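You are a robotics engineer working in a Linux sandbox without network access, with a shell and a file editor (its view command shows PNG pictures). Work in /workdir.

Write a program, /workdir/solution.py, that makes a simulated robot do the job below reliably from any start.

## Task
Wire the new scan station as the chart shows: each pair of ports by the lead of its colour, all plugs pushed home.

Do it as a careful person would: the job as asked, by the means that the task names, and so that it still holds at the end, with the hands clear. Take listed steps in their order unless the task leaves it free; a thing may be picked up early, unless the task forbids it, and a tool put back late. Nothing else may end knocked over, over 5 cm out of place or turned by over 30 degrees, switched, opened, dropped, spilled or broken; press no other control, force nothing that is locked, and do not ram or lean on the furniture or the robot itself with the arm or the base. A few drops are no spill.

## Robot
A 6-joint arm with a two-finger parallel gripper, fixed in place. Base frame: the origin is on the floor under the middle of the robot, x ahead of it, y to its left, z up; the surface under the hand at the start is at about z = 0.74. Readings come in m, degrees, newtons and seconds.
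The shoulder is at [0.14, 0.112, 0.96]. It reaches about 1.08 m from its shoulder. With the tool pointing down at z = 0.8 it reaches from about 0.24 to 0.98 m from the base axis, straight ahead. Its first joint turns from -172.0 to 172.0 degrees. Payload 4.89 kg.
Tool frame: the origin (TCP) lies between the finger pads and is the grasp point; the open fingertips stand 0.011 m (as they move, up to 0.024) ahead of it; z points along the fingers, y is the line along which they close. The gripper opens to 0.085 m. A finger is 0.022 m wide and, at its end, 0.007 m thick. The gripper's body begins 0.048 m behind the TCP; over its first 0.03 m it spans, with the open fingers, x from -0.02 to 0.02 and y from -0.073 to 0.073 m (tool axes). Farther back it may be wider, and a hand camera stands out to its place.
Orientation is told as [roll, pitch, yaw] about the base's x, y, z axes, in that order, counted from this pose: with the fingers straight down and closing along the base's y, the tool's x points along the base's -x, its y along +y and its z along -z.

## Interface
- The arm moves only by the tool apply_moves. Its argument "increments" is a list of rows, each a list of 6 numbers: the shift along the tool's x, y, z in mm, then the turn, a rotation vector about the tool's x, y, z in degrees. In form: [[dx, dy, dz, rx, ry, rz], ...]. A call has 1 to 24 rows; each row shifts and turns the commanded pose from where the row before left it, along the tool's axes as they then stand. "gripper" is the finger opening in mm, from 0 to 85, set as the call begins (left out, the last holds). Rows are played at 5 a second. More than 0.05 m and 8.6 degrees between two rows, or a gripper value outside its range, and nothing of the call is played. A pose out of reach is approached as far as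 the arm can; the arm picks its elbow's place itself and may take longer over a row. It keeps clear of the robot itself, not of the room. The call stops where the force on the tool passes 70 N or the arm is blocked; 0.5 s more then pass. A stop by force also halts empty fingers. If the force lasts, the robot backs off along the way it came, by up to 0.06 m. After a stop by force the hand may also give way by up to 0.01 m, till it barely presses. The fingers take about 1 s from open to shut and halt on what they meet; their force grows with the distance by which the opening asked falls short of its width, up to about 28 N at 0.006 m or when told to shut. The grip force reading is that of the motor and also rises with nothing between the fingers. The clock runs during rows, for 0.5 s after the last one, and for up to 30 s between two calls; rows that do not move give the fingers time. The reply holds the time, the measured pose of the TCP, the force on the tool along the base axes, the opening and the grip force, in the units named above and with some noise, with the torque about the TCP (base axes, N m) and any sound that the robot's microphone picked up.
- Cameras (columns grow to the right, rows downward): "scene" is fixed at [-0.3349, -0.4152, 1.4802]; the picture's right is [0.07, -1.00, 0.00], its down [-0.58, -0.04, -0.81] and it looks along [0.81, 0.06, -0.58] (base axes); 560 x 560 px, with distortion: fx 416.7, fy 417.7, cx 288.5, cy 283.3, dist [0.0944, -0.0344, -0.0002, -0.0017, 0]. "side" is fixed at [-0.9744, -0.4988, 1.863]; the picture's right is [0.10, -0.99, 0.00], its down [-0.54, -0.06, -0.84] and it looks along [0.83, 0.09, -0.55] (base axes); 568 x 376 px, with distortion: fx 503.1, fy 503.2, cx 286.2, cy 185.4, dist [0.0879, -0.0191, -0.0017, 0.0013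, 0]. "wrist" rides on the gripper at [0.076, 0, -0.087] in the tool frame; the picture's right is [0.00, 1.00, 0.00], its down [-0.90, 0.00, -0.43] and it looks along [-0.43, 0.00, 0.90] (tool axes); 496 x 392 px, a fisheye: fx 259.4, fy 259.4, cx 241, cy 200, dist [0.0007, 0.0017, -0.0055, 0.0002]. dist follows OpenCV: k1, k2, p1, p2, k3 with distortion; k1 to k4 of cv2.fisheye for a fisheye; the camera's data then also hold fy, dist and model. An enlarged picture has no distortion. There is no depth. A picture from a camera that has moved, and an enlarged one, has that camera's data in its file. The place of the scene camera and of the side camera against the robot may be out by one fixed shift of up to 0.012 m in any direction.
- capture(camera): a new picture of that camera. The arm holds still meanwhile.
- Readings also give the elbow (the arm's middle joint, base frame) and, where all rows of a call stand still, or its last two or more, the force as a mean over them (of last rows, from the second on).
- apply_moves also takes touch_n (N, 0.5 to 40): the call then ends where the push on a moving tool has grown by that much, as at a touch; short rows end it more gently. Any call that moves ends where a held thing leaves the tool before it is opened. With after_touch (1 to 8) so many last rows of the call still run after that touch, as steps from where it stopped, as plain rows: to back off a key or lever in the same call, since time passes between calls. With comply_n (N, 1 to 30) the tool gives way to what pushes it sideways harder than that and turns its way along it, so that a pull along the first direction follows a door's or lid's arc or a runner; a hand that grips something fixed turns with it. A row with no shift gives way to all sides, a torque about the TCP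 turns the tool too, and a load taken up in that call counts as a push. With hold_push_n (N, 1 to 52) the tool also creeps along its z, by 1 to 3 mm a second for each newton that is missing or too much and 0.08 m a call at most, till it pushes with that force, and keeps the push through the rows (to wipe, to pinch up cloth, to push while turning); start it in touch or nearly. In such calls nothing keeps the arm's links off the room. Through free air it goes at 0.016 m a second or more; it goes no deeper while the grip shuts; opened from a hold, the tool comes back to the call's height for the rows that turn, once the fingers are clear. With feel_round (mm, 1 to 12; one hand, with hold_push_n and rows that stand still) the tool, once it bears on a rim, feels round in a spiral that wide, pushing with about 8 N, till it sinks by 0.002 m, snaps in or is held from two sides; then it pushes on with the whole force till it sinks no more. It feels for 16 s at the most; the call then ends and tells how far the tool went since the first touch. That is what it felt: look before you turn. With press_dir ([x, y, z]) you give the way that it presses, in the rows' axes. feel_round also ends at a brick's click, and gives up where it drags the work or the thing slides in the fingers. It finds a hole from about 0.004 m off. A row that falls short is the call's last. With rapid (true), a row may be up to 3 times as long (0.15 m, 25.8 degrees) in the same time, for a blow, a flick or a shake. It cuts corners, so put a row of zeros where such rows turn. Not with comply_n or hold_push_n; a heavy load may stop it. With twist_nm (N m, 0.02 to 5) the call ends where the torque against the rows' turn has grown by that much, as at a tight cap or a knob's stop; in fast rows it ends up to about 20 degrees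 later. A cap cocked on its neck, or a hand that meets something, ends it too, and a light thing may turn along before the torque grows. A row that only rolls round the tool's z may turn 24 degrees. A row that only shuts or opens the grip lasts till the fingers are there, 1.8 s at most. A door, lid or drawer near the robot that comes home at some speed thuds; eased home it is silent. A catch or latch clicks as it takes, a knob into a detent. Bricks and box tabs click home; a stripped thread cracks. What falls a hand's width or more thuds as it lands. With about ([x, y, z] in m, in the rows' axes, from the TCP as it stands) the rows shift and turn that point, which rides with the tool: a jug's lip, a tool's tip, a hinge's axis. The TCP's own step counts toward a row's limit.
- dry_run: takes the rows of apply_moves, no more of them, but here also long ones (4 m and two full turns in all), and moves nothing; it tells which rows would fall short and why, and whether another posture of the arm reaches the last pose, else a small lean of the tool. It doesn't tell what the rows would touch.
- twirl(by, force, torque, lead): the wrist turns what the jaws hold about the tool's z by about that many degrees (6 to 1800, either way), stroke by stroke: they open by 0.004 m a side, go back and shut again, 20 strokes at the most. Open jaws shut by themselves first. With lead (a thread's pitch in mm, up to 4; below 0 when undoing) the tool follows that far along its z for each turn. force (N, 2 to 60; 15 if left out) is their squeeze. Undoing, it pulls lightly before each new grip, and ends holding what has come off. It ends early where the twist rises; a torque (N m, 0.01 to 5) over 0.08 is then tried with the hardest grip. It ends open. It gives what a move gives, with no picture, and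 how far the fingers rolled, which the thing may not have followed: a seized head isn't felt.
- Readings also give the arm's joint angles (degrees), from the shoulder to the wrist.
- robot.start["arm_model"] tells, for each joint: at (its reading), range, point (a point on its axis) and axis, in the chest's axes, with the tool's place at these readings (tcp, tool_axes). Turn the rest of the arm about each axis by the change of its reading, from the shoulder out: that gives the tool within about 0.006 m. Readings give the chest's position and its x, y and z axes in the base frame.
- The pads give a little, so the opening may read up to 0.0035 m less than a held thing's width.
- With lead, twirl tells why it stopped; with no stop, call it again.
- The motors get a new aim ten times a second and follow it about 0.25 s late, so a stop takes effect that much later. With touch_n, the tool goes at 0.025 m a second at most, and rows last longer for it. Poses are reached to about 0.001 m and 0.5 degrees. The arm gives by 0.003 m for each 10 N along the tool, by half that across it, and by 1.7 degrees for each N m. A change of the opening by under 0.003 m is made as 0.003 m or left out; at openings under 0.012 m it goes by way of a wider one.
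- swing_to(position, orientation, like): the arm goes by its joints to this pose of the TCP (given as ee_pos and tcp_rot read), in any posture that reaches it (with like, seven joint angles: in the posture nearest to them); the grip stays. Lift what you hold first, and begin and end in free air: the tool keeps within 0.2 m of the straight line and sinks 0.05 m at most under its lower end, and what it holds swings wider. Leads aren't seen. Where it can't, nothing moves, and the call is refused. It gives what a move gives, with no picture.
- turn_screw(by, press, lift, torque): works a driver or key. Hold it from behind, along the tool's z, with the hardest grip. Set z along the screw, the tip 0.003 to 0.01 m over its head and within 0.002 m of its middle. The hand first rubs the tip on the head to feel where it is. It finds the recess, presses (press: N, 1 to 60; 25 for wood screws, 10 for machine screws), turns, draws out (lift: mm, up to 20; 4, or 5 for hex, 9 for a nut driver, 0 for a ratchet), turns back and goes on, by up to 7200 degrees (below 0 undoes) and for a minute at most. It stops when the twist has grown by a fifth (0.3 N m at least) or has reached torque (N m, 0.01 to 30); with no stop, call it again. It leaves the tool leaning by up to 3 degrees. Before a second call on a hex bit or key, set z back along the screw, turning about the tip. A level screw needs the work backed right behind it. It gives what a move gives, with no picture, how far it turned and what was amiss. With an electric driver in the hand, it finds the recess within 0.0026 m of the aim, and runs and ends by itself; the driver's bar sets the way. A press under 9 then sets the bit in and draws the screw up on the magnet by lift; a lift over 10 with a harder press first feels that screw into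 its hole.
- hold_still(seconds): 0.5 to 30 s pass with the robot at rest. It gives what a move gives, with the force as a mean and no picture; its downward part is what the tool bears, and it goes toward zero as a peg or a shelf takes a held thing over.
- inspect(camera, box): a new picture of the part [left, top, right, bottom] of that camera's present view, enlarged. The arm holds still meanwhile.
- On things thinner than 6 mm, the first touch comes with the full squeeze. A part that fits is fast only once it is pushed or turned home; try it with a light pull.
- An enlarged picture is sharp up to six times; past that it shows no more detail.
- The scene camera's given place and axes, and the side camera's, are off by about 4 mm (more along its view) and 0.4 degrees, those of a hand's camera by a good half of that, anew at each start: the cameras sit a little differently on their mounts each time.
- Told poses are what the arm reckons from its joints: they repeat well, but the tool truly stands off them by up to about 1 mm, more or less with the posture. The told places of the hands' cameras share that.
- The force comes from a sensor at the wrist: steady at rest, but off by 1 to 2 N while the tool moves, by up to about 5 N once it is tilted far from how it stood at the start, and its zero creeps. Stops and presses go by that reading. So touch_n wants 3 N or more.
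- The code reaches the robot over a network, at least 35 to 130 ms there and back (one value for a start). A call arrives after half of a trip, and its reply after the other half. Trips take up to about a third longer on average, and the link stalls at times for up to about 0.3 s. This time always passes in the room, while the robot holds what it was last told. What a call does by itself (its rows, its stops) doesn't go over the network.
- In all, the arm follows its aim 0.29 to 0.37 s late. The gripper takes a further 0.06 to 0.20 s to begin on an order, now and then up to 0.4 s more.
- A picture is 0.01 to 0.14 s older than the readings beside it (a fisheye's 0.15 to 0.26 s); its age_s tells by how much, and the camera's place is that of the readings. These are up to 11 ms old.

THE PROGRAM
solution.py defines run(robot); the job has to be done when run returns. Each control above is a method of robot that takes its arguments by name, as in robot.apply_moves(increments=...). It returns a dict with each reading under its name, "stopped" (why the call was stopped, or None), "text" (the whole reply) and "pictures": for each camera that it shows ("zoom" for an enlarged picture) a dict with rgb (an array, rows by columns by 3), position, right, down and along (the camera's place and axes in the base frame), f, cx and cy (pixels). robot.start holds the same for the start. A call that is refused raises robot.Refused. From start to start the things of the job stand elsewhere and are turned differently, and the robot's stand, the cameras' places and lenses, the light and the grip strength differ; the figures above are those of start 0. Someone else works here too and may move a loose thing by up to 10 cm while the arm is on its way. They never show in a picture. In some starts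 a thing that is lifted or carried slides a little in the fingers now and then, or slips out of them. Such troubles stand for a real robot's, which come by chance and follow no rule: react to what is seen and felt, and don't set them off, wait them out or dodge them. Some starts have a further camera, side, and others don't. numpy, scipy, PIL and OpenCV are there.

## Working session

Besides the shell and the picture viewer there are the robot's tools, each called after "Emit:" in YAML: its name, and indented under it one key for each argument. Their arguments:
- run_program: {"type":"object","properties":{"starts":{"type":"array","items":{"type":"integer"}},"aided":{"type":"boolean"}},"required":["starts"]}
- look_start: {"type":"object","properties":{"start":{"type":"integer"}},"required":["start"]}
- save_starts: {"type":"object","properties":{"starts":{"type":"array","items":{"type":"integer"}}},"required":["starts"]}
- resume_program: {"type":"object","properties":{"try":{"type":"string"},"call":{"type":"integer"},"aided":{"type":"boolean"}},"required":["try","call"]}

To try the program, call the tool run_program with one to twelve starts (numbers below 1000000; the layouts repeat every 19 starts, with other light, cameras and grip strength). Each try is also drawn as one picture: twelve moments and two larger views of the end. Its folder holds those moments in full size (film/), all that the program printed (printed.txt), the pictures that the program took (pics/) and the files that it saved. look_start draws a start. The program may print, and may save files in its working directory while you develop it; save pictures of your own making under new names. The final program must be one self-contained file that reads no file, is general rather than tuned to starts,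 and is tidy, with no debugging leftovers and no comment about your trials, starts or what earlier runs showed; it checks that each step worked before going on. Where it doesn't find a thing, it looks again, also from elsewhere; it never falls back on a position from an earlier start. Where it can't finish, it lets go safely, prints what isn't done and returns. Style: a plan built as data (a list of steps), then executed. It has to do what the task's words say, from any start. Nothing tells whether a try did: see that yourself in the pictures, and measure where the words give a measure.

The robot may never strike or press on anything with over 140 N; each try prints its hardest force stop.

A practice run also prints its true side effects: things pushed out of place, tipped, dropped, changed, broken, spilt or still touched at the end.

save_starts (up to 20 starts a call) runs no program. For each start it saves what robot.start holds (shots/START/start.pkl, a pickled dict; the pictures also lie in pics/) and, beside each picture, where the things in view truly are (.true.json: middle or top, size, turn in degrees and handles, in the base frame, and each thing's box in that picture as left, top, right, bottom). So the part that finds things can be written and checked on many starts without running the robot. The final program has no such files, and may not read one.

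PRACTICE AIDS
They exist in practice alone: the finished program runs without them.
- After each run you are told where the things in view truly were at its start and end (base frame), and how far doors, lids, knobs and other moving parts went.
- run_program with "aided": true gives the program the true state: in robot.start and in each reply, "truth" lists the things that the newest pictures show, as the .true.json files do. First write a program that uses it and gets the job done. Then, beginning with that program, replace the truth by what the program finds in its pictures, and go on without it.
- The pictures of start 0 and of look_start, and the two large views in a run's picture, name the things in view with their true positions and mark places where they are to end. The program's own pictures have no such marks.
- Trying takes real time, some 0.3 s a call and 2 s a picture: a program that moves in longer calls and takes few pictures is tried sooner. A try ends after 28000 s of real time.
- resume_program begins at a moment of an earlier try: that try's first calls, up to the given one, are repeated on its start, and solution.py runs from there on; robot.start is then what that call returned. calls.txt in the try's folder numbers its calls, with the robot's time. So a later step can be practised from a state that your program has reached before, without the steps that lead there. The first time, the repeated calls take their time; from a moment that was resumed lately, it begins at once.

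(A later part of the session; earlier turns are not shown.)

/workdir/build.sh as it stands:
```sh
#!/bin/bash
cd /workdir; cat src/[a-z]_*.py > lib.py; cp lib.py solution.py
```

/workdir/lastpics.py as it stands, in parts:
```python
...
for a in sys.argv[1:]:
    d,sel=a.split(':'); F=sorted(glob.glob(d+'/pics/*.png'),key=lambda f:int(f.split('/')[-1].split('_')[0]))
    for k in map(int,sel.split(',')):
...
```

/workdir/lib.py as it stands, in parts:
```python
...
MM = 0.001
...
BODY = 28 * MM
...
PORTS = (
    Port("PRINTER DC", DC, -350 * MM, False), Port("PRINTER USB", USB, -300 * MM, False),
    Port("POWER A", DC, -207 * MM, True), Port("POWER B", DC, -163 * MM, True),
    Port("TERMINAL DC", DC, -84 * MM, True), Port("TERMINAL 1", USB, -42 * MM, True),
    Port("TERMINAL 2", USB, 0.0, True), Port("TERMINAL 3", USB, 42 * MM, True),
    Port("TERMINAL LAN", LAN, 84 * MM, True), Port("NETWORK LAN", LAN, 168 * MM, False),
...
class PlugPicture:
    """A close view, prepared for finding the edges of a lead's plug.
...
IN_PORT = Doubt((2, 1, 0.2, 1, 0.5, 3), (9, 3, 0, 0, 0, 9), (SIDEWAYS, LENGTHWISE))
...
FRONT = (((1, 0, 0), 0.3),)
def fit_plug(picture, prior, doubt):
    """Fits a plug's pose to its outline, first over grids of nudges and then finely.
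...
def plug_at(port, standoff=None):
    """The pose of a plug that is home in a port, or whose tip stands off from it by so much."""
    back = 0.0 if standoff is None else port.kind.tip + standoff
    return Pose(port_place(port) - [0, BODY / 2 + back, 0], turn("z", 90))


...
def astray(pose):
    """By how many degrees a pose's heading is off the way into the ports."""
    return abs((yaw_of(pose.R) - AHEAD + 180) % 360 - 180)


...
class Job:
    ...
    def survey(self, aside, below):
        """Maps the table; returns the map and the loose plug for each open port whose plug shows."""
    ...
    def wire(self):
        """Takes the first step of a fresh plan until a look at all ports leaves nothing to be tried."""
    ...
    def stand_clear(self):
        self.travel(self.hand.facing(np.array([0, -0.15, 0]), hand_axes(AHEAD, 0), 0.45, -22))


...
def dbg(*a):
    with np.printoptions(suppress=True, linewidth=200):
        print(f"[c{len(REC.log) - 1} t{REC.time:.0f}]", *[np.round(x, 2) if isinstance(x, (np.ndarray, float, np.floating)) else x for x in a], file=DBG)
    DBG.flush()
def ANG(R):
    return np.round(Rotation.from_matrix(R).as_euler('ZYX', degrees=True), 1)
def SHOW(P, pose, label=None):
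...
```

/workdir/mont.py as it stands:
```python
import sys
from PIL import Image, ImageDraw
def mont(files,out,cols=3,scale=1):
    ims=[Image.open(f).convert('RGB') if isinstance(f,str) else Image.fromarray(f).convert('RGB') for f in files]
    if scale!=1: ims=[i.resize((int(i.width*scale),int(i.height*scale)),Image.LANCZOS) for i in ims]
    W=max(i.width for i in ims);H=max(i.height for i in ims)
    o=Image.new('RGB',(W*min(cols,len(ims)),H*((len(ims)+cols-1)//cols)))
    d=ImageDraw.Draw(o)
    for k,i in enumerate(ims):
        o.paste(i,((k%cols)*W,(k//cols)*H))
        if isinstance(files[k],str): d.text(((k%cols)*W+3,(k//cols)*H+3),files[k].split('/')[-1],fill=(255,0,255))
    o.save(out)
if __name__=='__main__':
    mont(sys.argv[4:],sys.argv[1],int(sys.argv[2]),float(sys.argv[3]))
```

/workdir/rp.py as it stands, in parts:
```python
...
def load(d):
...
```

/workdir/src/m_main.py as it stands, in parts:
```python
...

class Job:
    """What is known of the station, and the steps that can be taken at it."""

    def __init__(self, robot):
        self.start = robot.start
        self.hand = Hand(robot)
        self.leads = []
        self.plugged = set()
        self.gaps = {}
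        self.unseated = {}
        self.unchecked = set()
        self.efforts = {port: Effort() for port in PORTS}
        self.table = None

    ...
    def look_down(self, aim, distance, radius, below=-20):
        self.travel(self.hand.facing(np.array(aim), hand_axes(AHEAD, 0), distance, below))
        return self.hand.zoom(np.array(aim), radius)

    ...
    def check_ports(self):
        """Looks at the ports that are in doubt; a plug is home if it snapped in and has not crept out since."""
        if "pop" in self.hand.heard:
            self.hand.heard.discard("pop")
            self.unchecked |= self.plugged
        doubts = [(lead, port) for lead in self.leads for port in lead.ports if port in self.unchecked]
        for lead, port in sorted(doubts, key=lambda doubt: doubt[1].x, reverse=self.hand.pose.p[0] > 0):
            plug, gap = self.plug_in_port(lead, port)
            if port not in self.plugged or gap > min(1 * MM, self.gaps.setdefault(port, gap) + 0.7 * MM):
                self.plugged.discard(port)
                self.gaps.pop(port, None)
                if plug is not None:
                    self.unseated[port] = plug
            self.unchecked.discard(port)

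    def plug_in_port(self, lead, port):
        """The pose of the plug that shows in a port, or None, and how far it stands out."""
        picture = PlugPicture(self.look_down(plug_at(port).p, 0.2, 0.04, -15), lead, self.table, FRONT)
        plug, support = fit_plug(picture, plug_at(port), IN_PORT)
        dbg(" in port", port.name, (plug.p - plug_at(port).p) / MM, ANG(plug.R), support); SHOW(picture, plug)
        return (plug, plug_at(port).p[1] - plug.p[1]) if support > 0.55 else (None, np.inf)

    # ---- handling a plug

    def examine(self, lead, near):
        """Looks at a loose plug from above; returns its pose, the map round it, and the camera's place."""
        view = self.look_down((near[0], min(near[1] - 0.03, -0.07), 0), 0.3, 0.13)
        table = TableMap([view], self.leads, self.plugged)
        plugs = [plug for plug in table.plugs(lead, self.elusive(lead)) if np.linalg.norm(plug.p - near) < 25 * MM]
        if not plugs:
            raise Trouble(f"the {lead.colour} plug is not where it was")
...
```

View /workdir/tmp/sv.png

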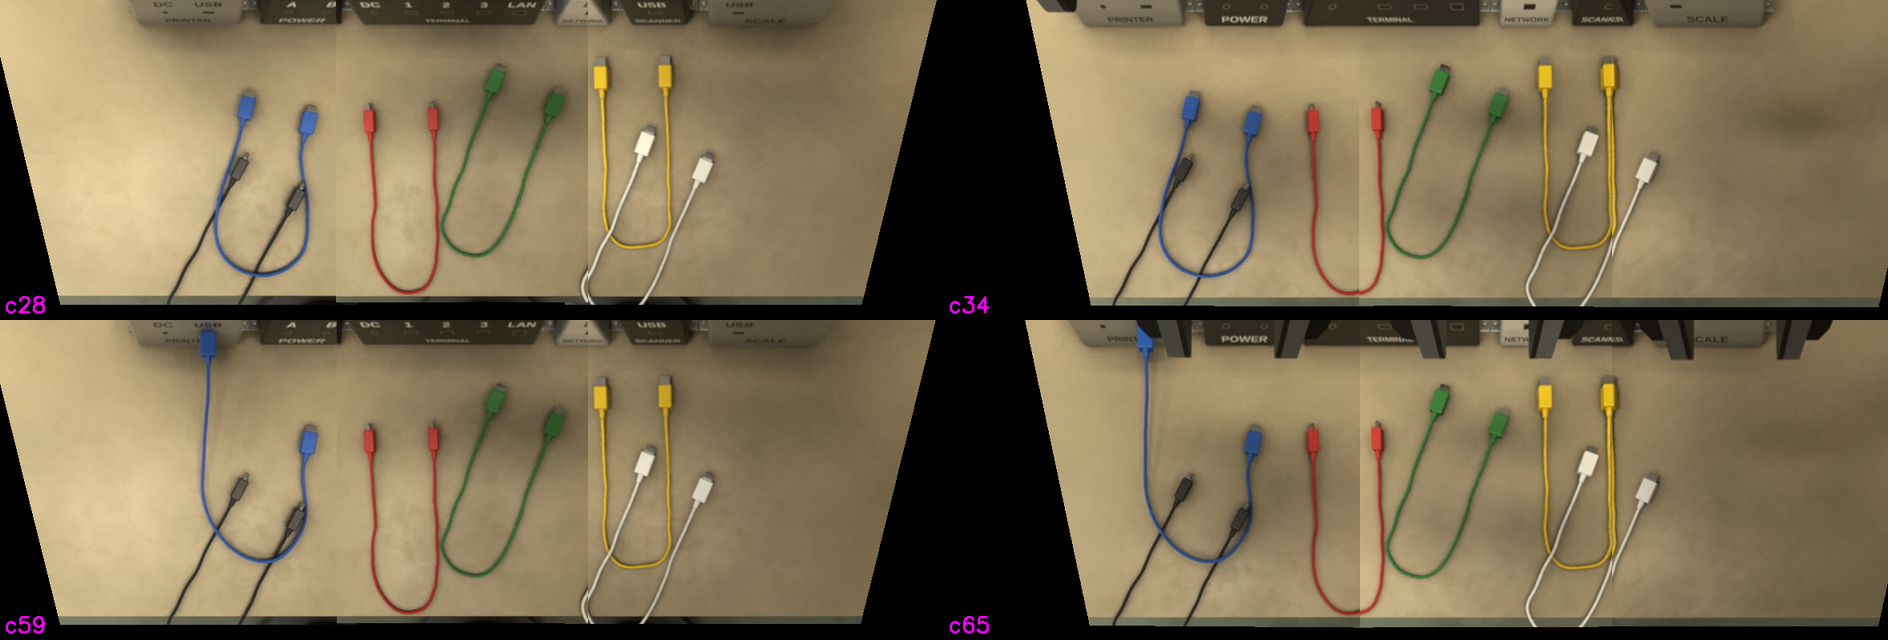

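```bash
cd /workdir && cat > tmp/e4.py <<'E'
def exp(job, P):
    job.plugged = set(PORTS)
    job.survey(0.0, -22)
    job.wire()
    job.stand_clear()
    print(len(job.plugged))
E
python3 mkresume.py runs/014_start760008 tmp/e4.py
```

```text
(no output)
```

Emit:
resume_program:
  try: "014_start760008"
  call: 490

```text
start 760008: the program ran to its end; ended at 931 s after 73 calls; force stops 0; side effects: none; picture: runs/017_start760008/film.png
truly, at the start (base frame, m): black lead middle [0.571, -0.067, 0.742]; black plug middle [0.646, -0.177, 0.746], turned -163.0 degrees; black plug middle [0.569, -0.2, 0.746], turned -163.0 degrees; blue lead middle [0.586, -0.159, 0.744]; blue plug middle [0.694, -0.238, 0.745], turned -148.0 degrees; blue plug middle [0.626, -0.279, 0.745], turned -148.0 degrees; red lead middle [0.454, -0.277, 0.743]; red plug middle [0.573, -0.335, 0.746], turned -133.0 degrees; red plug middle [0.519, -0.393, 0.746], turned -133.0 degrees; green lead middle [0.409, -0.381, 0.742]; green plug middle [0.498, -0.481, 0.745], turned -156.0 degrees; green plug middle [0.424, -0.513, 0.745], turned -156.0 degrees; yellow lead middle [0.287, -0.519, 0.743]; yellow plug middle [0.408, -0.579, 0.747], turned -134.0 degrees; yellow plug middle [0.353, -0.637, 0.747], turned -134.0 degrees; white lead middle [0.226, -0.454, 0.743]
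truly, at the end (base frame, m): black lead middle [0.691, -0.196, 0.76]; black plug middle [0.828, -0.234, 0.78], turned -135.0 degrees; black plug middle [0.727, -0.335, 0.78], turned -135.0 degrees; blue lead middle [0.62, -0.286, 0.762]; blue plug middle [0.792, -0.269, 0.78], turned -135.0 degrees; blue plug middle [0.61, -0.451, 0.78], turned -135.0 degrees; red lead middle [0.579, -0.306, 0.757]; red plug middle [0.696, -0.366, 0.78], turned -135.0 degrees; red plug middle [0.64, -0.422, 0.78], turned -135.0 degrees; green lead middle [0.39, -0.508, 0.757]; green plug middle [0.551, -0.511, 0.78], turned -135.0 degrees; green plug middle [0.394, -0.667, 0.78], turned -135.0 degrees; yellow lead middle [0.449, -0.488, 0.773]; yellow plug middle [0.522, -0.542, 0.78], turned -135.0 degrees; yellow plug middle [0.463, -0.601, 0.78], turned -135.0 degrees; white lead middle [0.399, -0.548, 0.768]
12
```

```bash
cd /workdir && ./build.sh; grep -v spots runs/017_start760008/dbg.txt | cut -c1-160
```

```text
[c0 t0] station [ 590.44 -490.76  739.65] -134.98 fix [-0.12  1.88  5.17] [-0.05 -0.04  0.07] rot
[c9 t854]  in port PRINTER DC [0.32 2.03 0.  ] [90.3  0.   0. ] 1.0
[c11 t856]  in port PRINTER USB [-0.53  0.42  0.  ] [90.2  0.   0. ] 1.0
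[c13 t858]  in port POWER A [0.03 1.65 0.  ] [90.6  0.   0. ] 1.0
[c15 t860]  in port POWER B [-1.28 -1.02  0.  ] [86.7  0.   0. ] 1.0
[c17 t862]  in port TERMINAL DC [-0.2   0.51  0.  ] [90.1  0.   0. ] 1.0
[c19 t863]  in port TERMINAL 1 [-0.27  1.29  0.  ] [90.  0.  0.] 1.0
[c21 t865]  in port TERMINAL 2 [-0.15  0.67  0.  ] [90.2  0.   0. ] 0.99
[c23 t867]  in port TERMINAL 3 [-0.32  1.33  0.  ] [90.2  0.   0. ] 1.0
[c25 t868]  in port TERMINAL LAN [-0.29  0.83  0.  ] [90.2  0.   0. ] 0.93
[c27 t870]  in port NETWORK LAN [-0.09  0.6   0.  ] [90.2  0.   0. ] 1.0
[c29 t872]  in port SCANNER USB [0.13 1.57 0.  ] [89.6  0.   0. ] 1.0
[c31 t874]  in port SCALE USB [-0.58  0.65  0.  ] [89.5  0.   0. ] 0.98
[c31 t874] == red POWER B reseat
[c33 t878]  close [-164.13  -15.87   39.94] [86.6  0.2  0.1] 0.94
[c35 t883]  landed True [ 0.36 -0.41  0.39]
[c36 t885]  grip 13.2 [-3.36  0.41 22.31]
[c39 t889]  held [-0.29  0.73 -0.07] [ 0.1 -0.7  0. ] 1.0
[c39 t889]  port True [-0.27  0.    0.13]
[c43 t896]  push 3.61 [-0.78 -5.87  0.5 ] {'pop'}
[c44 t898]  push 5.83 [ -0.07 -12.23   2.3 ] {'pop'}
[c45 t900]  push 10.17 [ -0.22 -15.06   3.1 ] {'pop', 'snap'}
[c46 t901]  ease 10.15 [-0.71 -2.4   0.4 ] {'pop', 'snap'}
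[c50 t908]  in port PRINTER DC [0.27 1.78 0.  ] [90.3  0.   0. ] 1.0
[c52 t910]  in port PRINTER USB [-0.43  0.58  0.  ] [90.2  0.   0. ] 1.0
[c54 t912]  in port POWER A [0.17 1.73 0.  ] [90.4  0.   0. ] 1.0
[c56 t913]  in port POWER B [0.09 0.5  0.  ] [90.1  0.   0. ] 1.0
[c58 t915]  in port TERMINAL DC [-0.29  0.72  0.  ] [90.  0.  0.] 1.0
[c60 t916]  in port TERMINAL 1 [-0.31  1.22  0.  ] [89.9  0.   0. ] 1.0
[c62 t918]  in port TERMINAL 2 [0.22 0.5  0.  ] [90.2  0.   0. ] 0.99
[c64 t920]  in port TERMINAL 3 [-0.08  1.41  0.  ] [90.3  0.   0. ] 1.0
[c66 t921]  in port TERMINAL LAN [-0.25  0.66  0.  ] [90.2  0.   0. ] 0.99
[c68 t923]  in port NETWORK LAN [-0.39  0.69  0.  ] [90.2  0.   0. ] 1.0
[c70 t925]  in port SCANNER USB [-0.08  1.56  0.  ] [89.7  0.   0. ] 1.0
[c72 t927]  in port SCALE USB [-0.32  0.55  0.  ] [89.5  0.   0. ] 0.98
```

View /workdir/runs/017_start760008/fits0.png

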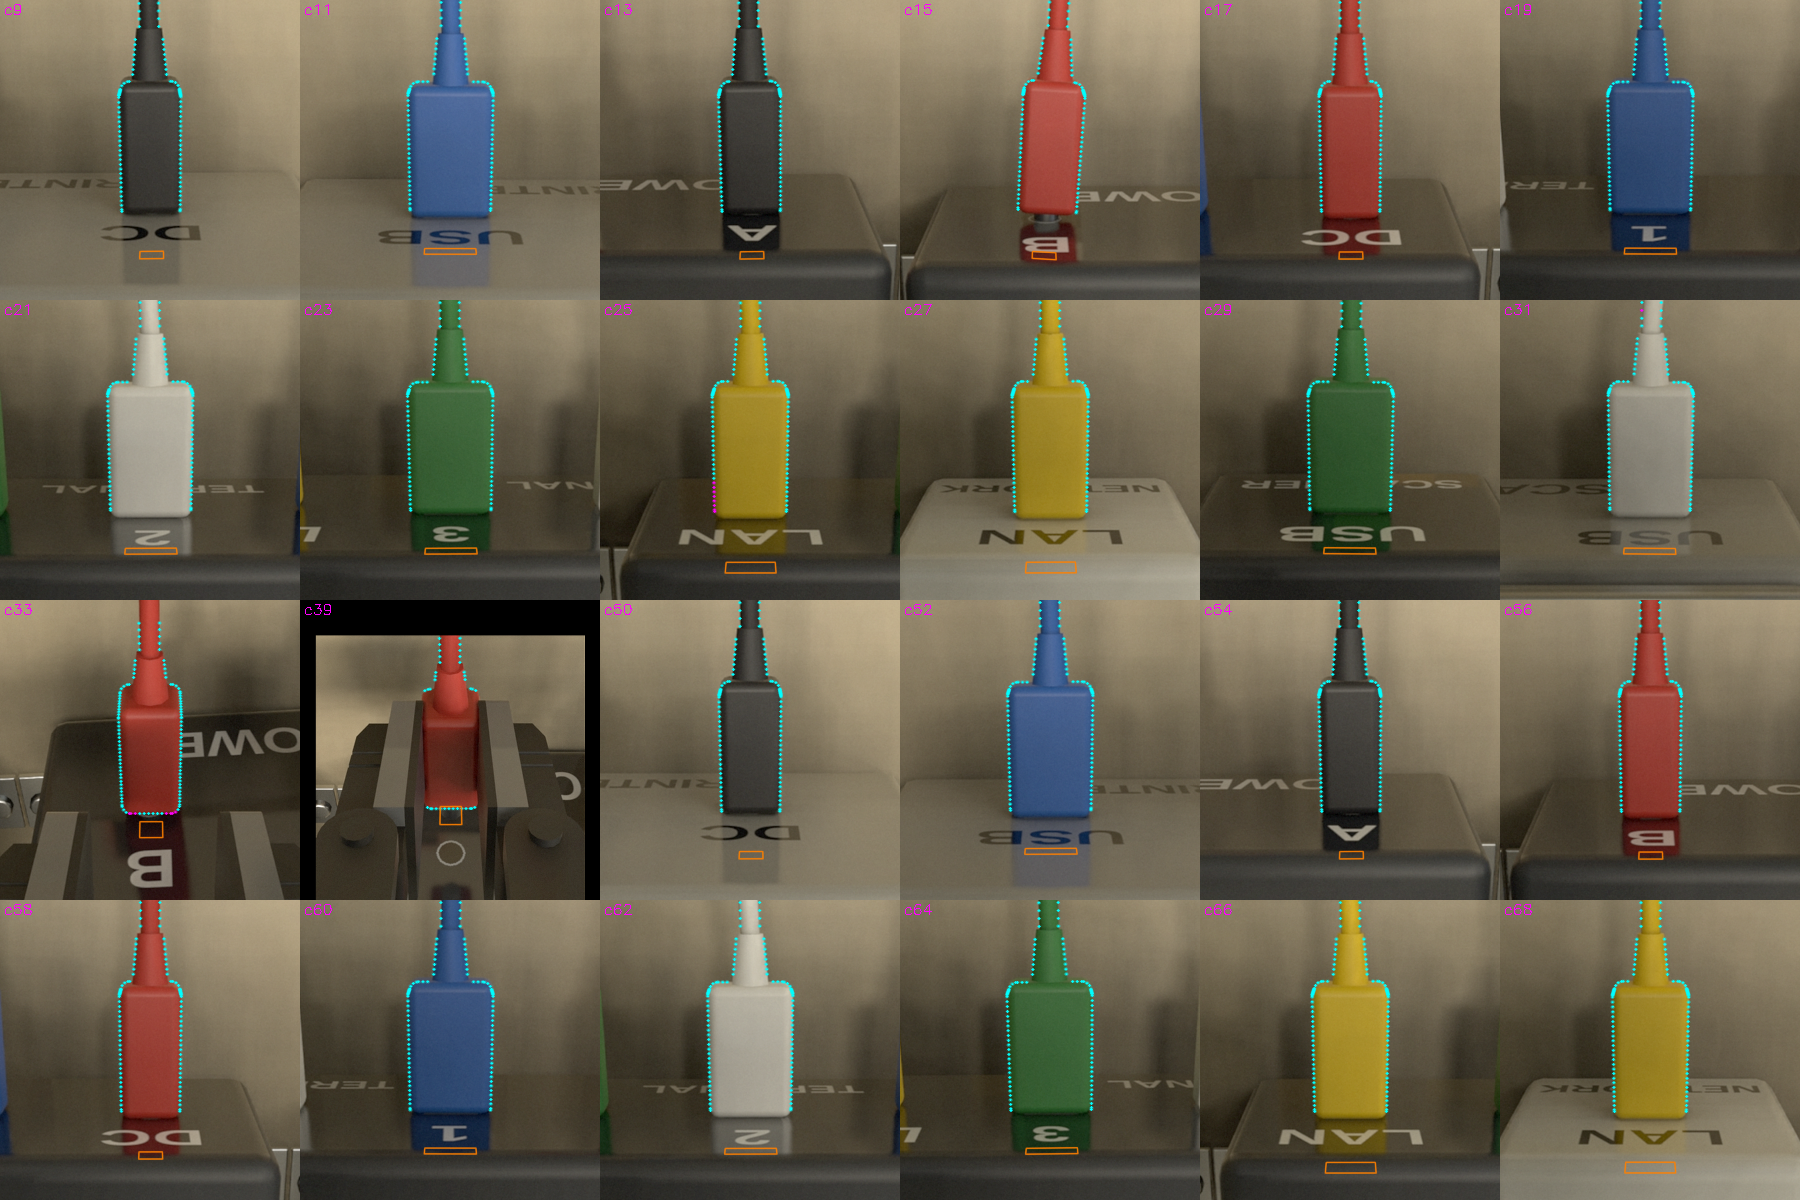

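```bash
cd /workdir && python3 - <<'E'
import cv2,json,glob
im=cv2.imread('start0/pics/000_scene.png'); cv2.imwrite('tmp/m.png',cv2.resize(im,None,fx=1.8,fy=1.8,interpolation=cv2.INTER_CUBIC))
f=sorted(glob.glob('shots/*/pics/*scene.true.json'))[0]; print(f)
d=json.load(open(f))
for t in (d if isinstance(d,list) else d.get('things',d)):
    if 'lead' not in str(t.get('name')) and 'plug' not in str(t.get('name')): print(t)
E
```

```text
shots/0/pics/000_scene.true.json
```

View /workdir/tmp/m.png

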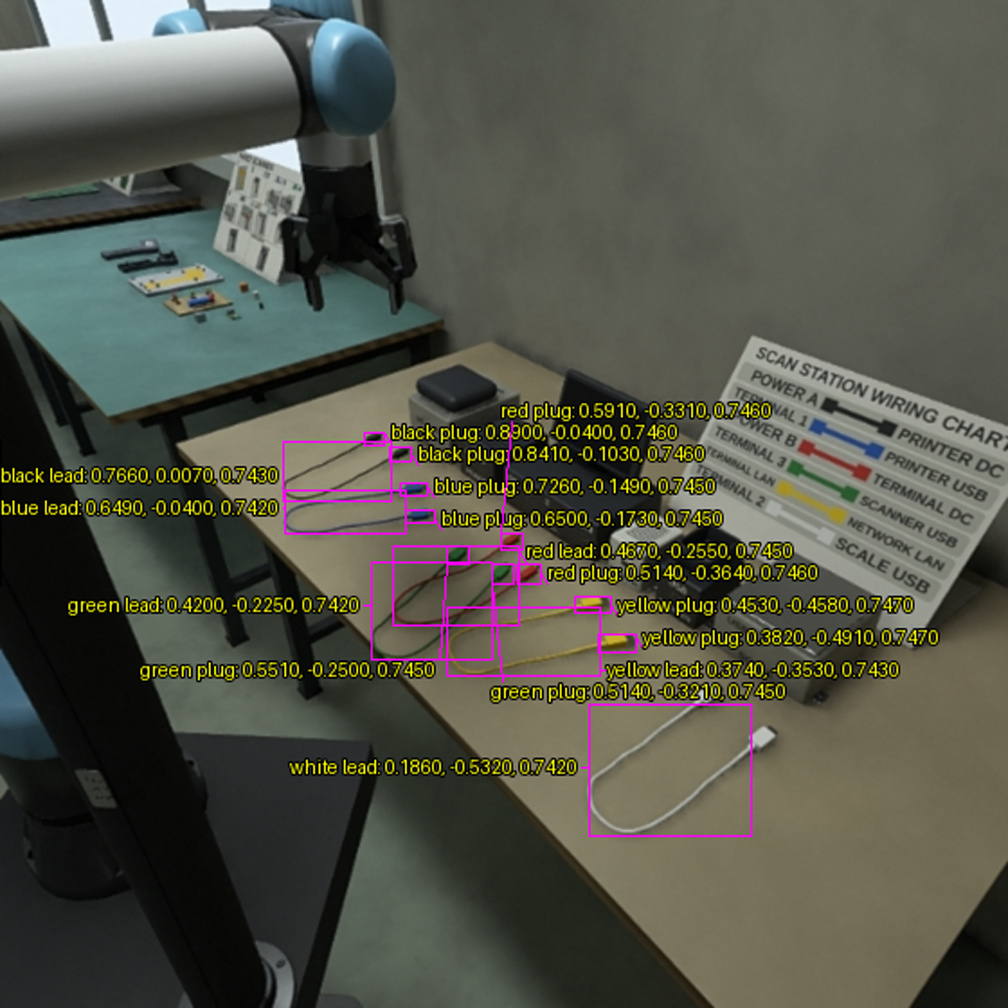

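```bash
cd /workdir && python3 - <<'E'
s=open('src/m_main.py').read()
s=s.replace('''        picture = PlugPicture(self.look_down(plug_at(port).p, 0.2, 0.04, -15), lead, self.table, FRONT)
''','''        rear = plug_at(port)([-BODY / 2, 0, 0])
        picture = PlugPicture(self.look_down(rear, 0.25, 0.04, -25.5), lead, self.table, FRONT)
''')
open('src/m_main.py','w').write(s)
E
./build.sh; python3 mkresume.py runs/014_start760008 tmp/e4.py
```

```text
(no output)
```

Emit:
resume_program:
  try: "014_start760008"
  call: 490

```text
start 760008: the program ran to its end; ended at 930 s after 74 calls; force stops 0; side effects: none; picture: runs/018_start760008/film.png
truly, at the start (base frame, m): black lead middle [0.571, -0.067, 0.742]; black plug middle [0.646, -0.177, 0.746], turned -163.0 degrees; black plug middle [0.569, -0.2, 0.746], turned -163.0 degrees; blue lead middle [0.586, -0.159, 0.744]; blue plug middle [0.694, -0.238, 0.745], turned -148.0 degrees; blue plug middle [0.626, -0.279, 0.745], turned -148.0 degrees; red lead middle [0.454, -0.277, 0.743]; red plug middle [0.573, -0.335, 0.746], turned -133.0 degrees; red plug middle [0.519, -0.393, 0.746], turned -133.0 degrees; green lead middle [0.409, -0.381, 0.742]; green plug middle [0.498, -0.481, 0.745], turned -156.0 degrees; green plug middle [0.424, -0.513, 0.745], turned -156.0 degrees; yellow lead middle [0.287, -0.519, 0.743]; yellow plug middle [0.408, -0.579, 0.747], turned -134.0 degrees; yellow plug middle [0.353, -0.637, 0.747], turned -134.0 degrees; white lead middle [0.226, -0.454, 0.743]
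truly, at the end (base frame, m): black lead middle [0.691, -0.196, 0.76]; black plug middle [0.828, -0.234, 0.78], turned -135.0 degrees; black plug middle [0.727, -0.335, 0.78], turned -135.0 degrees; blue lead middle [0.62, -0.286, 0.762]; blue plug middle [0.792, -0.269, 0.78], turned -135.0 degrees; blue plug middle [0.61, -0.451, 0.78], turned -135.0 degrees; red lead middle [0.579, -0.306, 0.757]; red plug middle [0.696, -0.366, 0.78], turned -135.0 degrees; red plug middle [0.64, -0.422, 0.78], turned -135.0 degrees; green lead middle [0.39, -0.508, 0.757]; green plug middle [0.551, -0.511, 0.78], turned -135.0 degrees; green plug middle [0.394, -0.667, 0.78], turned -135.0 degrees; yellow lead middle [0.449, -0.488, 0.773]; yellow plug middle [0.522, -0.542, 0.78], turned -135.0 degrees; yellow plug middle [0.463, -0.601, 0.78], turned -135.0 degrees; white lead middle [0.399, -0.548, 0.768]
12
```

```bash
cd /workdir && ./build.sh; grep -v spots runs/018_start760008/dbg.txt | cut -c1-160
```

```text
[c0 t0] station [ 590.44 -490.76  739.65] -134.98 fix [-0.12  1.88  5.17] [-0.05 -0.04  0.07] rot
[c9 t854]  in port PRINTER DC [0.28 1.01 0.  ] [90.3  0.   0. ] 1.0
[c11 t856]  in port PRINTER USB [-0.13  0.5   0.  ] [90.2  0.   0. ] 1.0
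[c13 t858]  in port POWER A [0.25 0.59 0.  ] [90.5  0.   0. ] 1.0
[c15 t859]  in port POWER B [-1.04 -1.8   0.  ] [86.6  0.   0. ] 1.0
[c17 t861]  in port TERMINAL DC [0.12 0.79 0.  ] [90.  0.  0.] 1.0
[c19 t862]  in port TERMINAL 1 [-0.13  0.52  0.  ] [89.9  0.   0. ] 1.0
[c21 t864]  in port TERMINAL 2 [0.3  0.65 0.  ] [90.2  0.   0. ] 0.99
[c23 t866]  in port TERMINAL 3 [-0.32  0.77  0.  ] [90.2  0.   0. ] 1.0
[c25 t867]  in port TERMINAL LAN [-0.31  0.91  0.  ] [90.3  0.   0. ] 1.0
[c27 t869]  in port NETWORK LAN [0.76 0.28 0.  ] [90.2  0.   0. ] 1.0
[c29 t871]  in port SCANNER USB [-0.02  0.63  0.  ] [89.8  0.   0. ] 1.0
[c31 t873]  in port SCALE USB [-0.42  0.47  0.  ] [89.4  0.   0. ] 0.98
[c31 t873] == red POWER B reseat
[c33 t877]  close [-164.16  -15.85   40.01] [86.7 -0.1  0.8] 0.92
[c35 t882]  landed True [ 0.7   0.57 -0.37]
[c36 t884]  grip 13.2 [-2.58  0.68 21.23]
[c39 t888]  held [-0.28  0.21 -0.09] [ 0.1 -0.4 -0.1] 1.0
[c39 t888]  port True [ 0.09  0.   -0.02]
[c43 t894]  push 2.96 [ 1.27 -5.66 -1.4 ] {'pop'}
[c44 t896]  push 5.58 [  3.04 -12.8    1.6 ] {'pop'}
[c45 t898]  push 9.78 [  2.68 -14.57   1.9 ] {'snap', 'pop'}
[c46 t900]  ease 9.82 [ 1.48 -4.6   0.7 ] {'snap', 'pop'}
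[c47 t901]  ease 9.71 [ 2.33 -1.06 -1.7 ] {'snap', 'pop'}
[c51 t907]  in port PRINTER DC [0.03 0.45 0.  ] [90.3  0.   0. ] 1.0
[c53 t909]  in port PRINTER USB [-0.19  0.59  0.  ] [90.2  0.   0. ] 1.0
[c55 t911]  in port POWER A [0.12 0.35 0.  ] [90.5  0.   0. ] 1.0
[c57 t913]  in port POWER B [-0.35  0.53  0.  ] [90.  0.  0.] 1.0
[c59 t914]  in port TERMINAL DC [-0.11  0.77  0.  ] [90.1  0.   0. ] 1.0
[c61 t916]  in port TERMINAL 1 [-0.3   0.55  0.  ] [89.9  0.   0. ] 1.0
[c63 t918]  in port TERMINAL 2 [0.21 0.44 0.  ] [90.2  0.   0. ] 0.99
[c65 t919]  in port TERMINAL 3 [-0.15  0.6   0.  ] [90.2  0.   0. ] 1.0
[c67 t921]  in port TERMINAL LAN [-0.25  0.84  0.  ] [90.2  0.   0. ] 1.0
[c69 t922]  in port NETWORK LAN [-0.26  0.65  0.  ] [90.2  0.   0. ] 1.0
[c71 t924]  in port SCANNER USB [0.21 0.38 0.  ] [89.8  0.   0. ] 1.0
[c73 t926]  in port SCALE USB [-0.44  0.35  0.  ] [89.4  0.   0. ] 0.98
```

```bash
cd /workdir && python3 - <<'E'
s=open('src/m_main.py').read()
old=s[s.index("            plug, gap = self.plug_in_port(lead, port)"):s.index("    # ---- handling a plug")]
new='''            plug = self.plug_in_port(lead, port)
            if plug is None or port not in self.plugged or not flush(plug, port):
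                self.plugged.discard(port)
                if plug is not None:
                    self.unseated[port] = plug
            self.unchecked.discard(port)

    def plug_in_port(self, lead, port):
        """The pose of the plug that shows in a port, seen from right over its rear, or None."""
        rear = plug_at(port)([-BODY / 2, 0, 0])
        picture = PlugPicture(self.look_down(rear, 0.25, 0.04, -25.5), lead, self.table, FRONT)
        plug, support = fit_plug(picture, plug_at(port), IN_PORT)
        dbg(" in port", port.name, (plug.p - plug_at(port).p) / MM, ANG(plug.R), support); SHOW(picture, plug)
        return plug if support > 0.55 else None

'''
s=s.replace(old,new).replace("        self.gaps = {}\n","")
s=s.replace('''class Job:
''','''def flush(plug, port):
    """Whether a plug sits straight in a port with its body against the front."""
    return plug_at(port).p[1] - plug.p[1] < 0.7 * MM and astray(plug) < 2


class Job:
''')
s=s.replace("a plug is home if it snapped in and has not crept out since.","a plug is home if it has snapped in and sits flush.")
open('src/m_main.py','w').write(s)
E
./build.sh; grep -h " cord \|TROUBLE" runs/01[34]_*/dbg.txt | sed 's/\[.*\] //' | sort | uniq -c | sort -rn | head -30;  grep -n "c1[45][0-9]" runs/014_start760008/dbg.txt | grep -v spots | cut -c1-120
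```

```text
     10  cord 3.1
      9 TROUBLE a finger landed on something
      8  cord 2.7
      7  cord 3.2
      6  cord 2.9
      5 TROUBLE a pose is out of reach
      3  cord 5.4
      3  cord 5.2
      3  cord 3.7
      3  cord 2.3
      3  cord 12.9
      3  cord 12.0
      2  cord 5.6
      2  cord 3.0
      2  cord 2.4
      2  cord 11.9
      2  cord 11.8
      1 TROUBLE there is no room to grip the green plug
      1 TROUBLE the green plug has slid in the fingers
      1 TROUBLE the fingers do not hold the green plug well
      1 TROUBLE the fingers do not hold the blue plug well
      1 TROUBLE the blue plug has slid in the fingers
      1  cord 5.1
      1  cord 4.0
      1  cord 3.5
      1  cord 3.3
      1  cord 2.8
      1  cord 12.2
      1  cord 11.5
120:[c145 t238] order 4.63 [('blue', 'TERMINAL 1'), ('black', 'PRINTER DC'), ('black', 'POWER A'), ('green', 'TERMINAL 3
121:[c145 t238] == blue TERMINAL 1 [-175.  -124.     5.5]
124:[c147 t242]  above [-173.8  -123.55    5.5 ] [79.5  0.   0. ] 0.64 moved [1.2  0.45 0.  ]
125:[c147 t242]  room 12 -10.69 Effort(grips=1, tugs=[3], hindered=False)
126:[c147 t242]  tug (24, 5, 60, 60, 24, -2.9, -1.3)
127:[c150 t248]  landed False [ 0.37 -5.27 12.26]
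128:[c152 t252] TROUBLE a finger landed on something
```

```bash
cd /workdir && grep -n "c1[5-9][0-9]\|c2[0-5][0-9]" runs/014_start760008/dbg.txt | grep -v "spots\|order" | cut -c1-120; for d in runs/01[34]_*; do grep -A2 " tug " $d/dbg.txt | grep -v spots | sed 's/\[c[0-9]* t[0-9]*\]//' | tr '\n' ' ' | sed 's/ -- /\n/g; s/  */ /g' | cut -c1-140 | sed "s|^|${d:5} |"; echo; done | grep tug
```

```text
127:[c150 t248]  landed False [ 0.37 -5.27 12.26]
128:[c152 t252] TROUBLE a finger landed on something
140:[c164 t270] == blue TERMINAL 1 [-175.  -124.     5.5]
143:[c166 t274]  above [-173.65 -123.57    5.5 ] [79.8  0.   0. ] 0.62 moved [1.35 0.43 0.  ]
144:[c166 t274]  room 12 -10.62 Effort(grips=1, tugs=[3, 5], hindered=False)
145:[c166 t274]  tug (24, 4, 60, 60, 24, -5.6, 8.3)
146:[c169 t280]  landed False [ 0.53 -4.7  12.26]
147:[c171 t284] TROUBLE a finger landed on something
159:[c183 t301] == blue TERMINAL 1 [-175.  -123.     5.5]
162:[c185 t305]  above [-173.45 -123.24    5.5 ] [79.7  0.   0. ] 0.62 moved [ 1.55 -0.24  0.  ]
163:[c185 t305]  room 28 -10.85 Effort(grips=1, tugs=[3, 5, 4], hindered=False)
164:[c187 t309]  close [-173.83 -123.19    5.38] [79.8 -0.5  0. ] 0.89
165:[c189 t313]  landed True [ 0.39 -1.08 -0.09]
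166:[c190 t315]  grip 18.0 [-0.96  0.61 29.59]
167:[c192 t319] TROUBLE the fingers do not hold the blue plug well
179:[c204 t336] == blue TERMINAL 1 [-175.  -123.     5.5]
182:[c206 t341]  above [-173.54 -122.86    5.5 ] [80.1  0.   0. ] 0.65 moved [1.46 0.14 0.  ]
183:[c206 t341]  room 28 -10.9 Effort(grips=2, tugs=[3, 5, 4], hindered=True)
184:[c206 t341]  tug (24, 6, 60, 0, 0, -1.8, -16.5)
185:[c209 t347]  landed False [ 0.41  0.29 12.33]
186:[c211 t351] TROUBLE a finger landed on something
198:[c223 t368] == blue TERMINAL 1 [-175.  -123.     5.5]
201:[c225 t372]  above [-173.44 -122.99    5.5 ] [80.  0.  0.] 0.67 moved [1.56 0.01 0.  ]
202:[c225 t372]  room 12 -10.85 Effort(grips=2, tugs=[3, 5, 4, 6], hindered=False)
203:[c225 t372]  tug (24, 3, 0, 60, 24, -6.0, 12.0)
204:[c228 t378]  landed False [ 0.32 -5.34 12.36]
205:[c230 t382] TROUBLE a finger landed on something
217:[c242 t400] == blue TERMINAL 1 [-174.  -123.     5.5]
220:[c244 t404]  above [-172.72 -122.3     5.5 ] [79.8  0.   0. ] 0.69 moved [1.28 0.7  0.  ]
221:[c244 t404]  room 12 -10.85 Effort(grips=2, tugs=[3, 5, 4, 6, 3], hindered=False)
222:[c244 t404]  tug (24, 2, 0, 45, 24, -7.0, 12.0)
223:[c247 t411]  landed True [-0.56 -0.64 -0.44]
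224:[c248 t417]  cord 4.0
231:[c259 t436] == blue TERMINAL 1 [-216.  -119.     5.5]
013_start0  tug (24, 3, 40, 60, 0, 4.7, 12.0) landed True [ 0.84 0.09 -0.16] cord 3.5 
013_start10  tug (24, 1, 20, -45, 0, 4.3, 12.0) landed True [ 0.18 -0.27 0.58] cord 2.4
013_start10  tug (24, 1, 20, 30, 0, 5.5, 12.0) landed True [ 0.12 -1.09 0.58] cord 3.1
013_start10  tug (24, 0, -20, 30, 0, 5.0, 12.0) landed True [-0.52 0.02 0.78] cord 12.0 
013_start13  tug (24, 0, -20, 15, 0, 12.7, 12.0) landed True [-0.2 -0.33 0.05] cord 5.6
013_start13  tug (24, 0, -20, 15, 0, 13.7, 12.0) landed True [ 0.11 -0.23 -0.35] cord 5.2
013_start13  tug (24, 0, 0, 30, 0, 8.2, 12.0) landed True [ 0.16 0.24 -0.15] cord 5.2
013_start13  tug (24, 1, 40, 15, 0, 4.4, 12.0) landed True [-0.24 0.14 0.15] cord 3.2
013_start13  tug (24, 0, 0, 30, 0, 9.2, 12.0) landed True [-0.72 -0.16 0.45] cord 5.2
013_start13  tug (24, 0, 0, -30, 0, -0.6, 12.0) landed False [-0.46 0.88 5.35] TROUBLE a finger landed on something
013_start13  tug (24, 0, 0, -30, 0, 2.6, 12.0) landed True [-0.42 -0.46 -0.35] cord 12.0
013_start13  tug (24, 0, 0, 30, 0, 10.6, 12.0) landed True [ 0.08 0.1 -0.15] cord 5.6
013_start13  tug (24, 0, -20, -15, 0, 9.1, 12.0) landed True [ 0.05 -0.22 -0.05] cord 12.0
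013_start13  tug (24, 1, 0, -30, 0, 2.1, 12.0) landed True [ 0.37 -0.61 0.85] cord 2.4 
013_start14  tug (24, 1, 20, -15, 0, 5.1, 12.0) landed True [ 0.01 0.24 -0.1 ] cord 3.2 
013_start16  tug (24, 1, 20, -30, 0, 12.5, 12.0) landed True [-0.43 -0.33 0.21] cord 3.1
013_start16  tug (24, 7, 40, 0, 0, 8.0, -18.0) landed True [-0.07 0.25 -0.39] cord 2.3
013_start16  tug (23, 2, 40, -60, 0, 4.5, -1.0) landed True [ 0.22 -0.19 -0.09] cord 2.3
013_start16  tug (22, 1, 40, -60, 0, 2.1, 10.5) landed True [-0.36 0.57 0.31] cord 2.3 
013_start17  tug (24, 1, 40, 15, 0, 6.1, 12.0) landed True [-0.07 0.82 -0.49] cord 2.8 
013_start18  tug (24, 3, 0, 30, 0, 12.8, 4.3) landed True [ 0.11 -0.11 -0.23] cord 3.3
013_start18  tug (22, 2, 40, -60, 0, 10.2, 12.0) landed True [-0.05 0.45 0.27] cord 3.0
013_start18  tug (21, 1, 40, -30, 12, 1.3, 11.7) landed True [ 0.58 -0.12 0.22] cord 3.0
013_start18  tug (22, 0, -20, 15, 0, 6.2, 9.6) landed True [ 0.68 -0.52 -0.23] cord 11.8
013_start18  tug (24, 0, -40, 0, 0, 2.3, 3.7) landed True [-0.18 0.01 -0.13] cord 11.8 
013_start3  tug (24, 2, 0, -30, 0, 1.5, 9.8) landed True [-0.26 0.03 0.98] cord 3.2
013_start3  tug (24, 0, -40, 0, 0, 11.3, 12.0) landed True [ 0.05 -0.38 -0.52] cord 11.5 
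013_start7  tug (24, 1, 20, -15, 0, 14.0, 12.0) landed True [0.22 0.07 0.57] cord 3.1
013_start7  tug (24, 1, 40, -15, 0, 11.9, 12.0) landed True [ 0.21 -0.41 0.27] cord 3.1
013_start7  tug (24, 2, 20, -15, 0, 31.6, 12.0) landed True [-0.32 0.13 -0.43] cord 3.1 
013_start8  tug (24, 2, 0, 45, 12, -0.2, 12.0) landed True [ 0.18 -1.1 0.32] cord 2.9 
013_start9  tug (24, 1, 80, 15, 0, 8.8, 10.7) landed True [-0.64 -0.07 -0.27] cord 3.7
013_start9  tug (24, 3, 0, -60, 0, 4.8, 12.0) landed True [ 0.68 -0.29 0.23] cord 3.7 
014_start134  tug (24, 1, 0, -30, 0, 7.1, 12.0) landed True [ 0.14 0.4 -0.15] cord 2.9 
014_start234569  tug (24, 0, 0, -30, 0, 2.1, 10.7) landed True [-0.1 0.39 0.2 ] cord 11.9 
014_start23459  tug (24, 1, 20, 15, 0, 22.5, 12.0) landed True [-0.03 0.48 0.3 ] cord 3.1
014_start23459  tug (24, 0, -20, 15, 0, 12.5, 12.0) landed True [-0.09 0.26 0.5 ] cord 5.4
014_start23459  tug (24, 0, 20, 30, 0, 2.9, 12.0) landed True [-0.04 -0.27 -0.2 ] cord 5.1
014_start23459  tug (24, 0, 20, 30, 0, 2.9, 12.0) landed True [ 0.13 -0.32 -0.2 ] cord 5.4
014_start23459  tug (24, 0, 20, 30, 12, 3.0, 12.0) landed True [-0.21 -0.16 0.65] cord 12.9
014_start23459  tug (24, 0, 20, 30, 24, -0.1, 12.0) landed True [ 0.85 -0.67 0.52] cord 12.9
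014_start23459  tug (24, 1, 40, 15, 0, 5.7, 12.0) landed True [ 0.17 -0.13 -0.4 ] cord 3.1
014_start23459  tug (23, 5, 0, -60, 24, -2.0, 1.1) landed True [ 0.23 0.34 -0.08] cord 2.7
014_start23459  tug (23, 7, 40, 0, 0, 9.6, -9.6) landed True [0.47 0.17 0.3 ] cord 3.1
014_start23459  tug (24, 0, 0, 30, 24, 1.2, 12.0) landed True [ 0.18 0.19 -0.28] cord 12.9
014_start23459  tug (24, 7, 80, 0, 0, 13.4, -13.1) landed True [-0.1 0.5 0.4] cord 2.7
014_start23459  tug (14, 3, 80, 0, 0, 7.8, 3.5) TROUBLE a pose is out of reach
014_start23459  tug (13, 4, 80, 0, 0, 17.5, 3.6) TROUBLE a pose is out of reach
014_start23459  tug (13, 5, 80, 0, 0, 24.0, 3.7) landed True [ 0.09 0.5 -0.5 ] cord 3.1
014_start23459  tug (23, 4, 20, 60, 0, 5.4, 3.2) landed True [ 0.22 0.22 -0.4 ] cord 2.7
014_start23459  tug (24, 2, 60, 30, 12, 1.8, 3.1) landed True [-0.48 0.04 -0.35] cord 2.7
014_start23459  tug (24, 0, -20, -30, 0, 3.8, 12.0) landed True [0.83 0.36 0.1 ] cord 5.4
014_start23459  tug (22, 4, 20, 60, 0, 3.2, 3.7) landed True [-0.09 0.35 -0. ] cord 3.1
014_start23459  tug (17, 4, 80, 60, 0, 3.1, 2.3) landed True [ 0.37 -0.15 0.6 ] cord 2.7
014_start23459  tug (24, 5, 0, -30, 24, -1.2, -7.4) landed True [-0.08 0.61 0.32] cord 3.7 
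014_start439  tug (24, 1, 40, 15, 0, 13.2, 12.0) landed True [-0.49 0.35 0.26] cord 3.2
014_start439  tug (24, 1, 0, -30, 0, 6.6, 11.4) landed True [-0.19 0.12 0.46] cord 3.2 
014_start47516  tug (24, 1, 20, -30, 0, 11.4, 12.0) landed True [-0.94 0.13 -0.47] cord 3.2
014_start47516  tug (24, 4, 60, -60, 24, -0.5, 6.8) landed True [-0.5 -0.05 0.15] cord 3.2
014_start47516  tug (24, 0, -20, 15, 0, 3.6, 9.4) landed True [-0.03 0.27 0.33] cord 12.2
014_start47516  tug (24, 3, 0, 45, 0, 10.0, 8.4) landed True [-0.05 0.25 -0.27] cord 2.9
014_start47516  tug (23, 2, 60, 0, 0, 12.6, 4.1) landed True [-0.01 -0.31 0.63] cord 2.9 
014_start6339  tug (24, 1, 20, 15, 0, 13.2, 12.0) landed True [ 0.57 0.3 -0.15] cord 2.9
014_start6339  tug (24, 1, 20, 15, 0, 9.8, 12.0) landed True [ 0.08 0.27 -0.35] cord 2.9 
014_start760008  tug (24, 3, 0, 60, 24, -5.8, 12.0) landed False [ 0.75 -5.27 12.36] TROUBLE a finger landed on something
014_start760008  tug (24, 5, 60, 60, 24, -2.9, -1.3) landed False [ 0.37 -5.27 12.26] TROUBLE a finger landed on something
014_start760008  tug (24, 4, 60, 60, 24, -5.6, 8.3) landed False [ 0.53 -4.7 12.26] TROUBLE a finger landed on something
014_start760008  tug (24, 6, 60, 0, 0, -1.8, -16.5) landed False [ 0.41 0.29 12.33] TROUBLE a finger landed on something
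014_start760008  tug (24, 3, 0, 60, 24, -6.0, 12.0) landed False [ 0.32 -5.34 12.36] TROUBLE a finger landed on something
014_start760008  tug (24, 2, 0, 45, 24, -7.0, 12.0) landed True [-0.56 -0.64 -0.44] cord 4.0 
014_start95018  tug (24, 4, 60, -60, 24, 0.5, 0.4) landed True [ 0.64 -0.2 -0.1 ] cord 2.7
014_start95018  tug (24, 0, -20, 15, 0, 3.6, 8.8) landed True [ 0.3 0.08 -0.12] cord 11.9
014_start95018  tug (24, 2, 0, 30, 0, 2.6, 6.5) landed True [-0.23 0.84 -0.22] cord 2.7
014_start95018  tug (24, 2, 0, 30, 0, 1.6, 7.6) landed True [ 0.25 0.25 -0.02] cord 2.7 
```

```bash
cd /workdir && cat > endv.py <<'E'
"""the last close look at each port of each try, one row a try -> tmp/m.png"""
import sys,glob,json
from sv import *
ims=[]
for d in sys.argv[1:]:
    F=sorted(glob.glob(d+'/pics/*.png'),key=lambda f:int(f.split('/')[-1].split('_')[0]))[-12:]
    row=[]
    for f in F:
        im=cv2.imread(f)[::-1,::-1,::-1]; h,w=im.shape[:2]; im=im[int(h*.14):int(h*.62),int(w*.34):int(w*.66)].astype(np.float32)
        im=cv2.resize(im,(130,195),interpolation=cv2.INTER_AREA); row.append(np.clip(255*(im/np.percentile(im,99.5))**0.75,0,255).astype(np.uint8))
    row=np.hstack(row).copy(); cv2.putText(row,d[5:],(3,188),0,0.6,(255,0,255),2); ims.append(row)
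mont(ims,'tmp/m.png',1,1)
E
./build.sh; python3 endv.py runs/018_start760008
```

```text
(no output)
```

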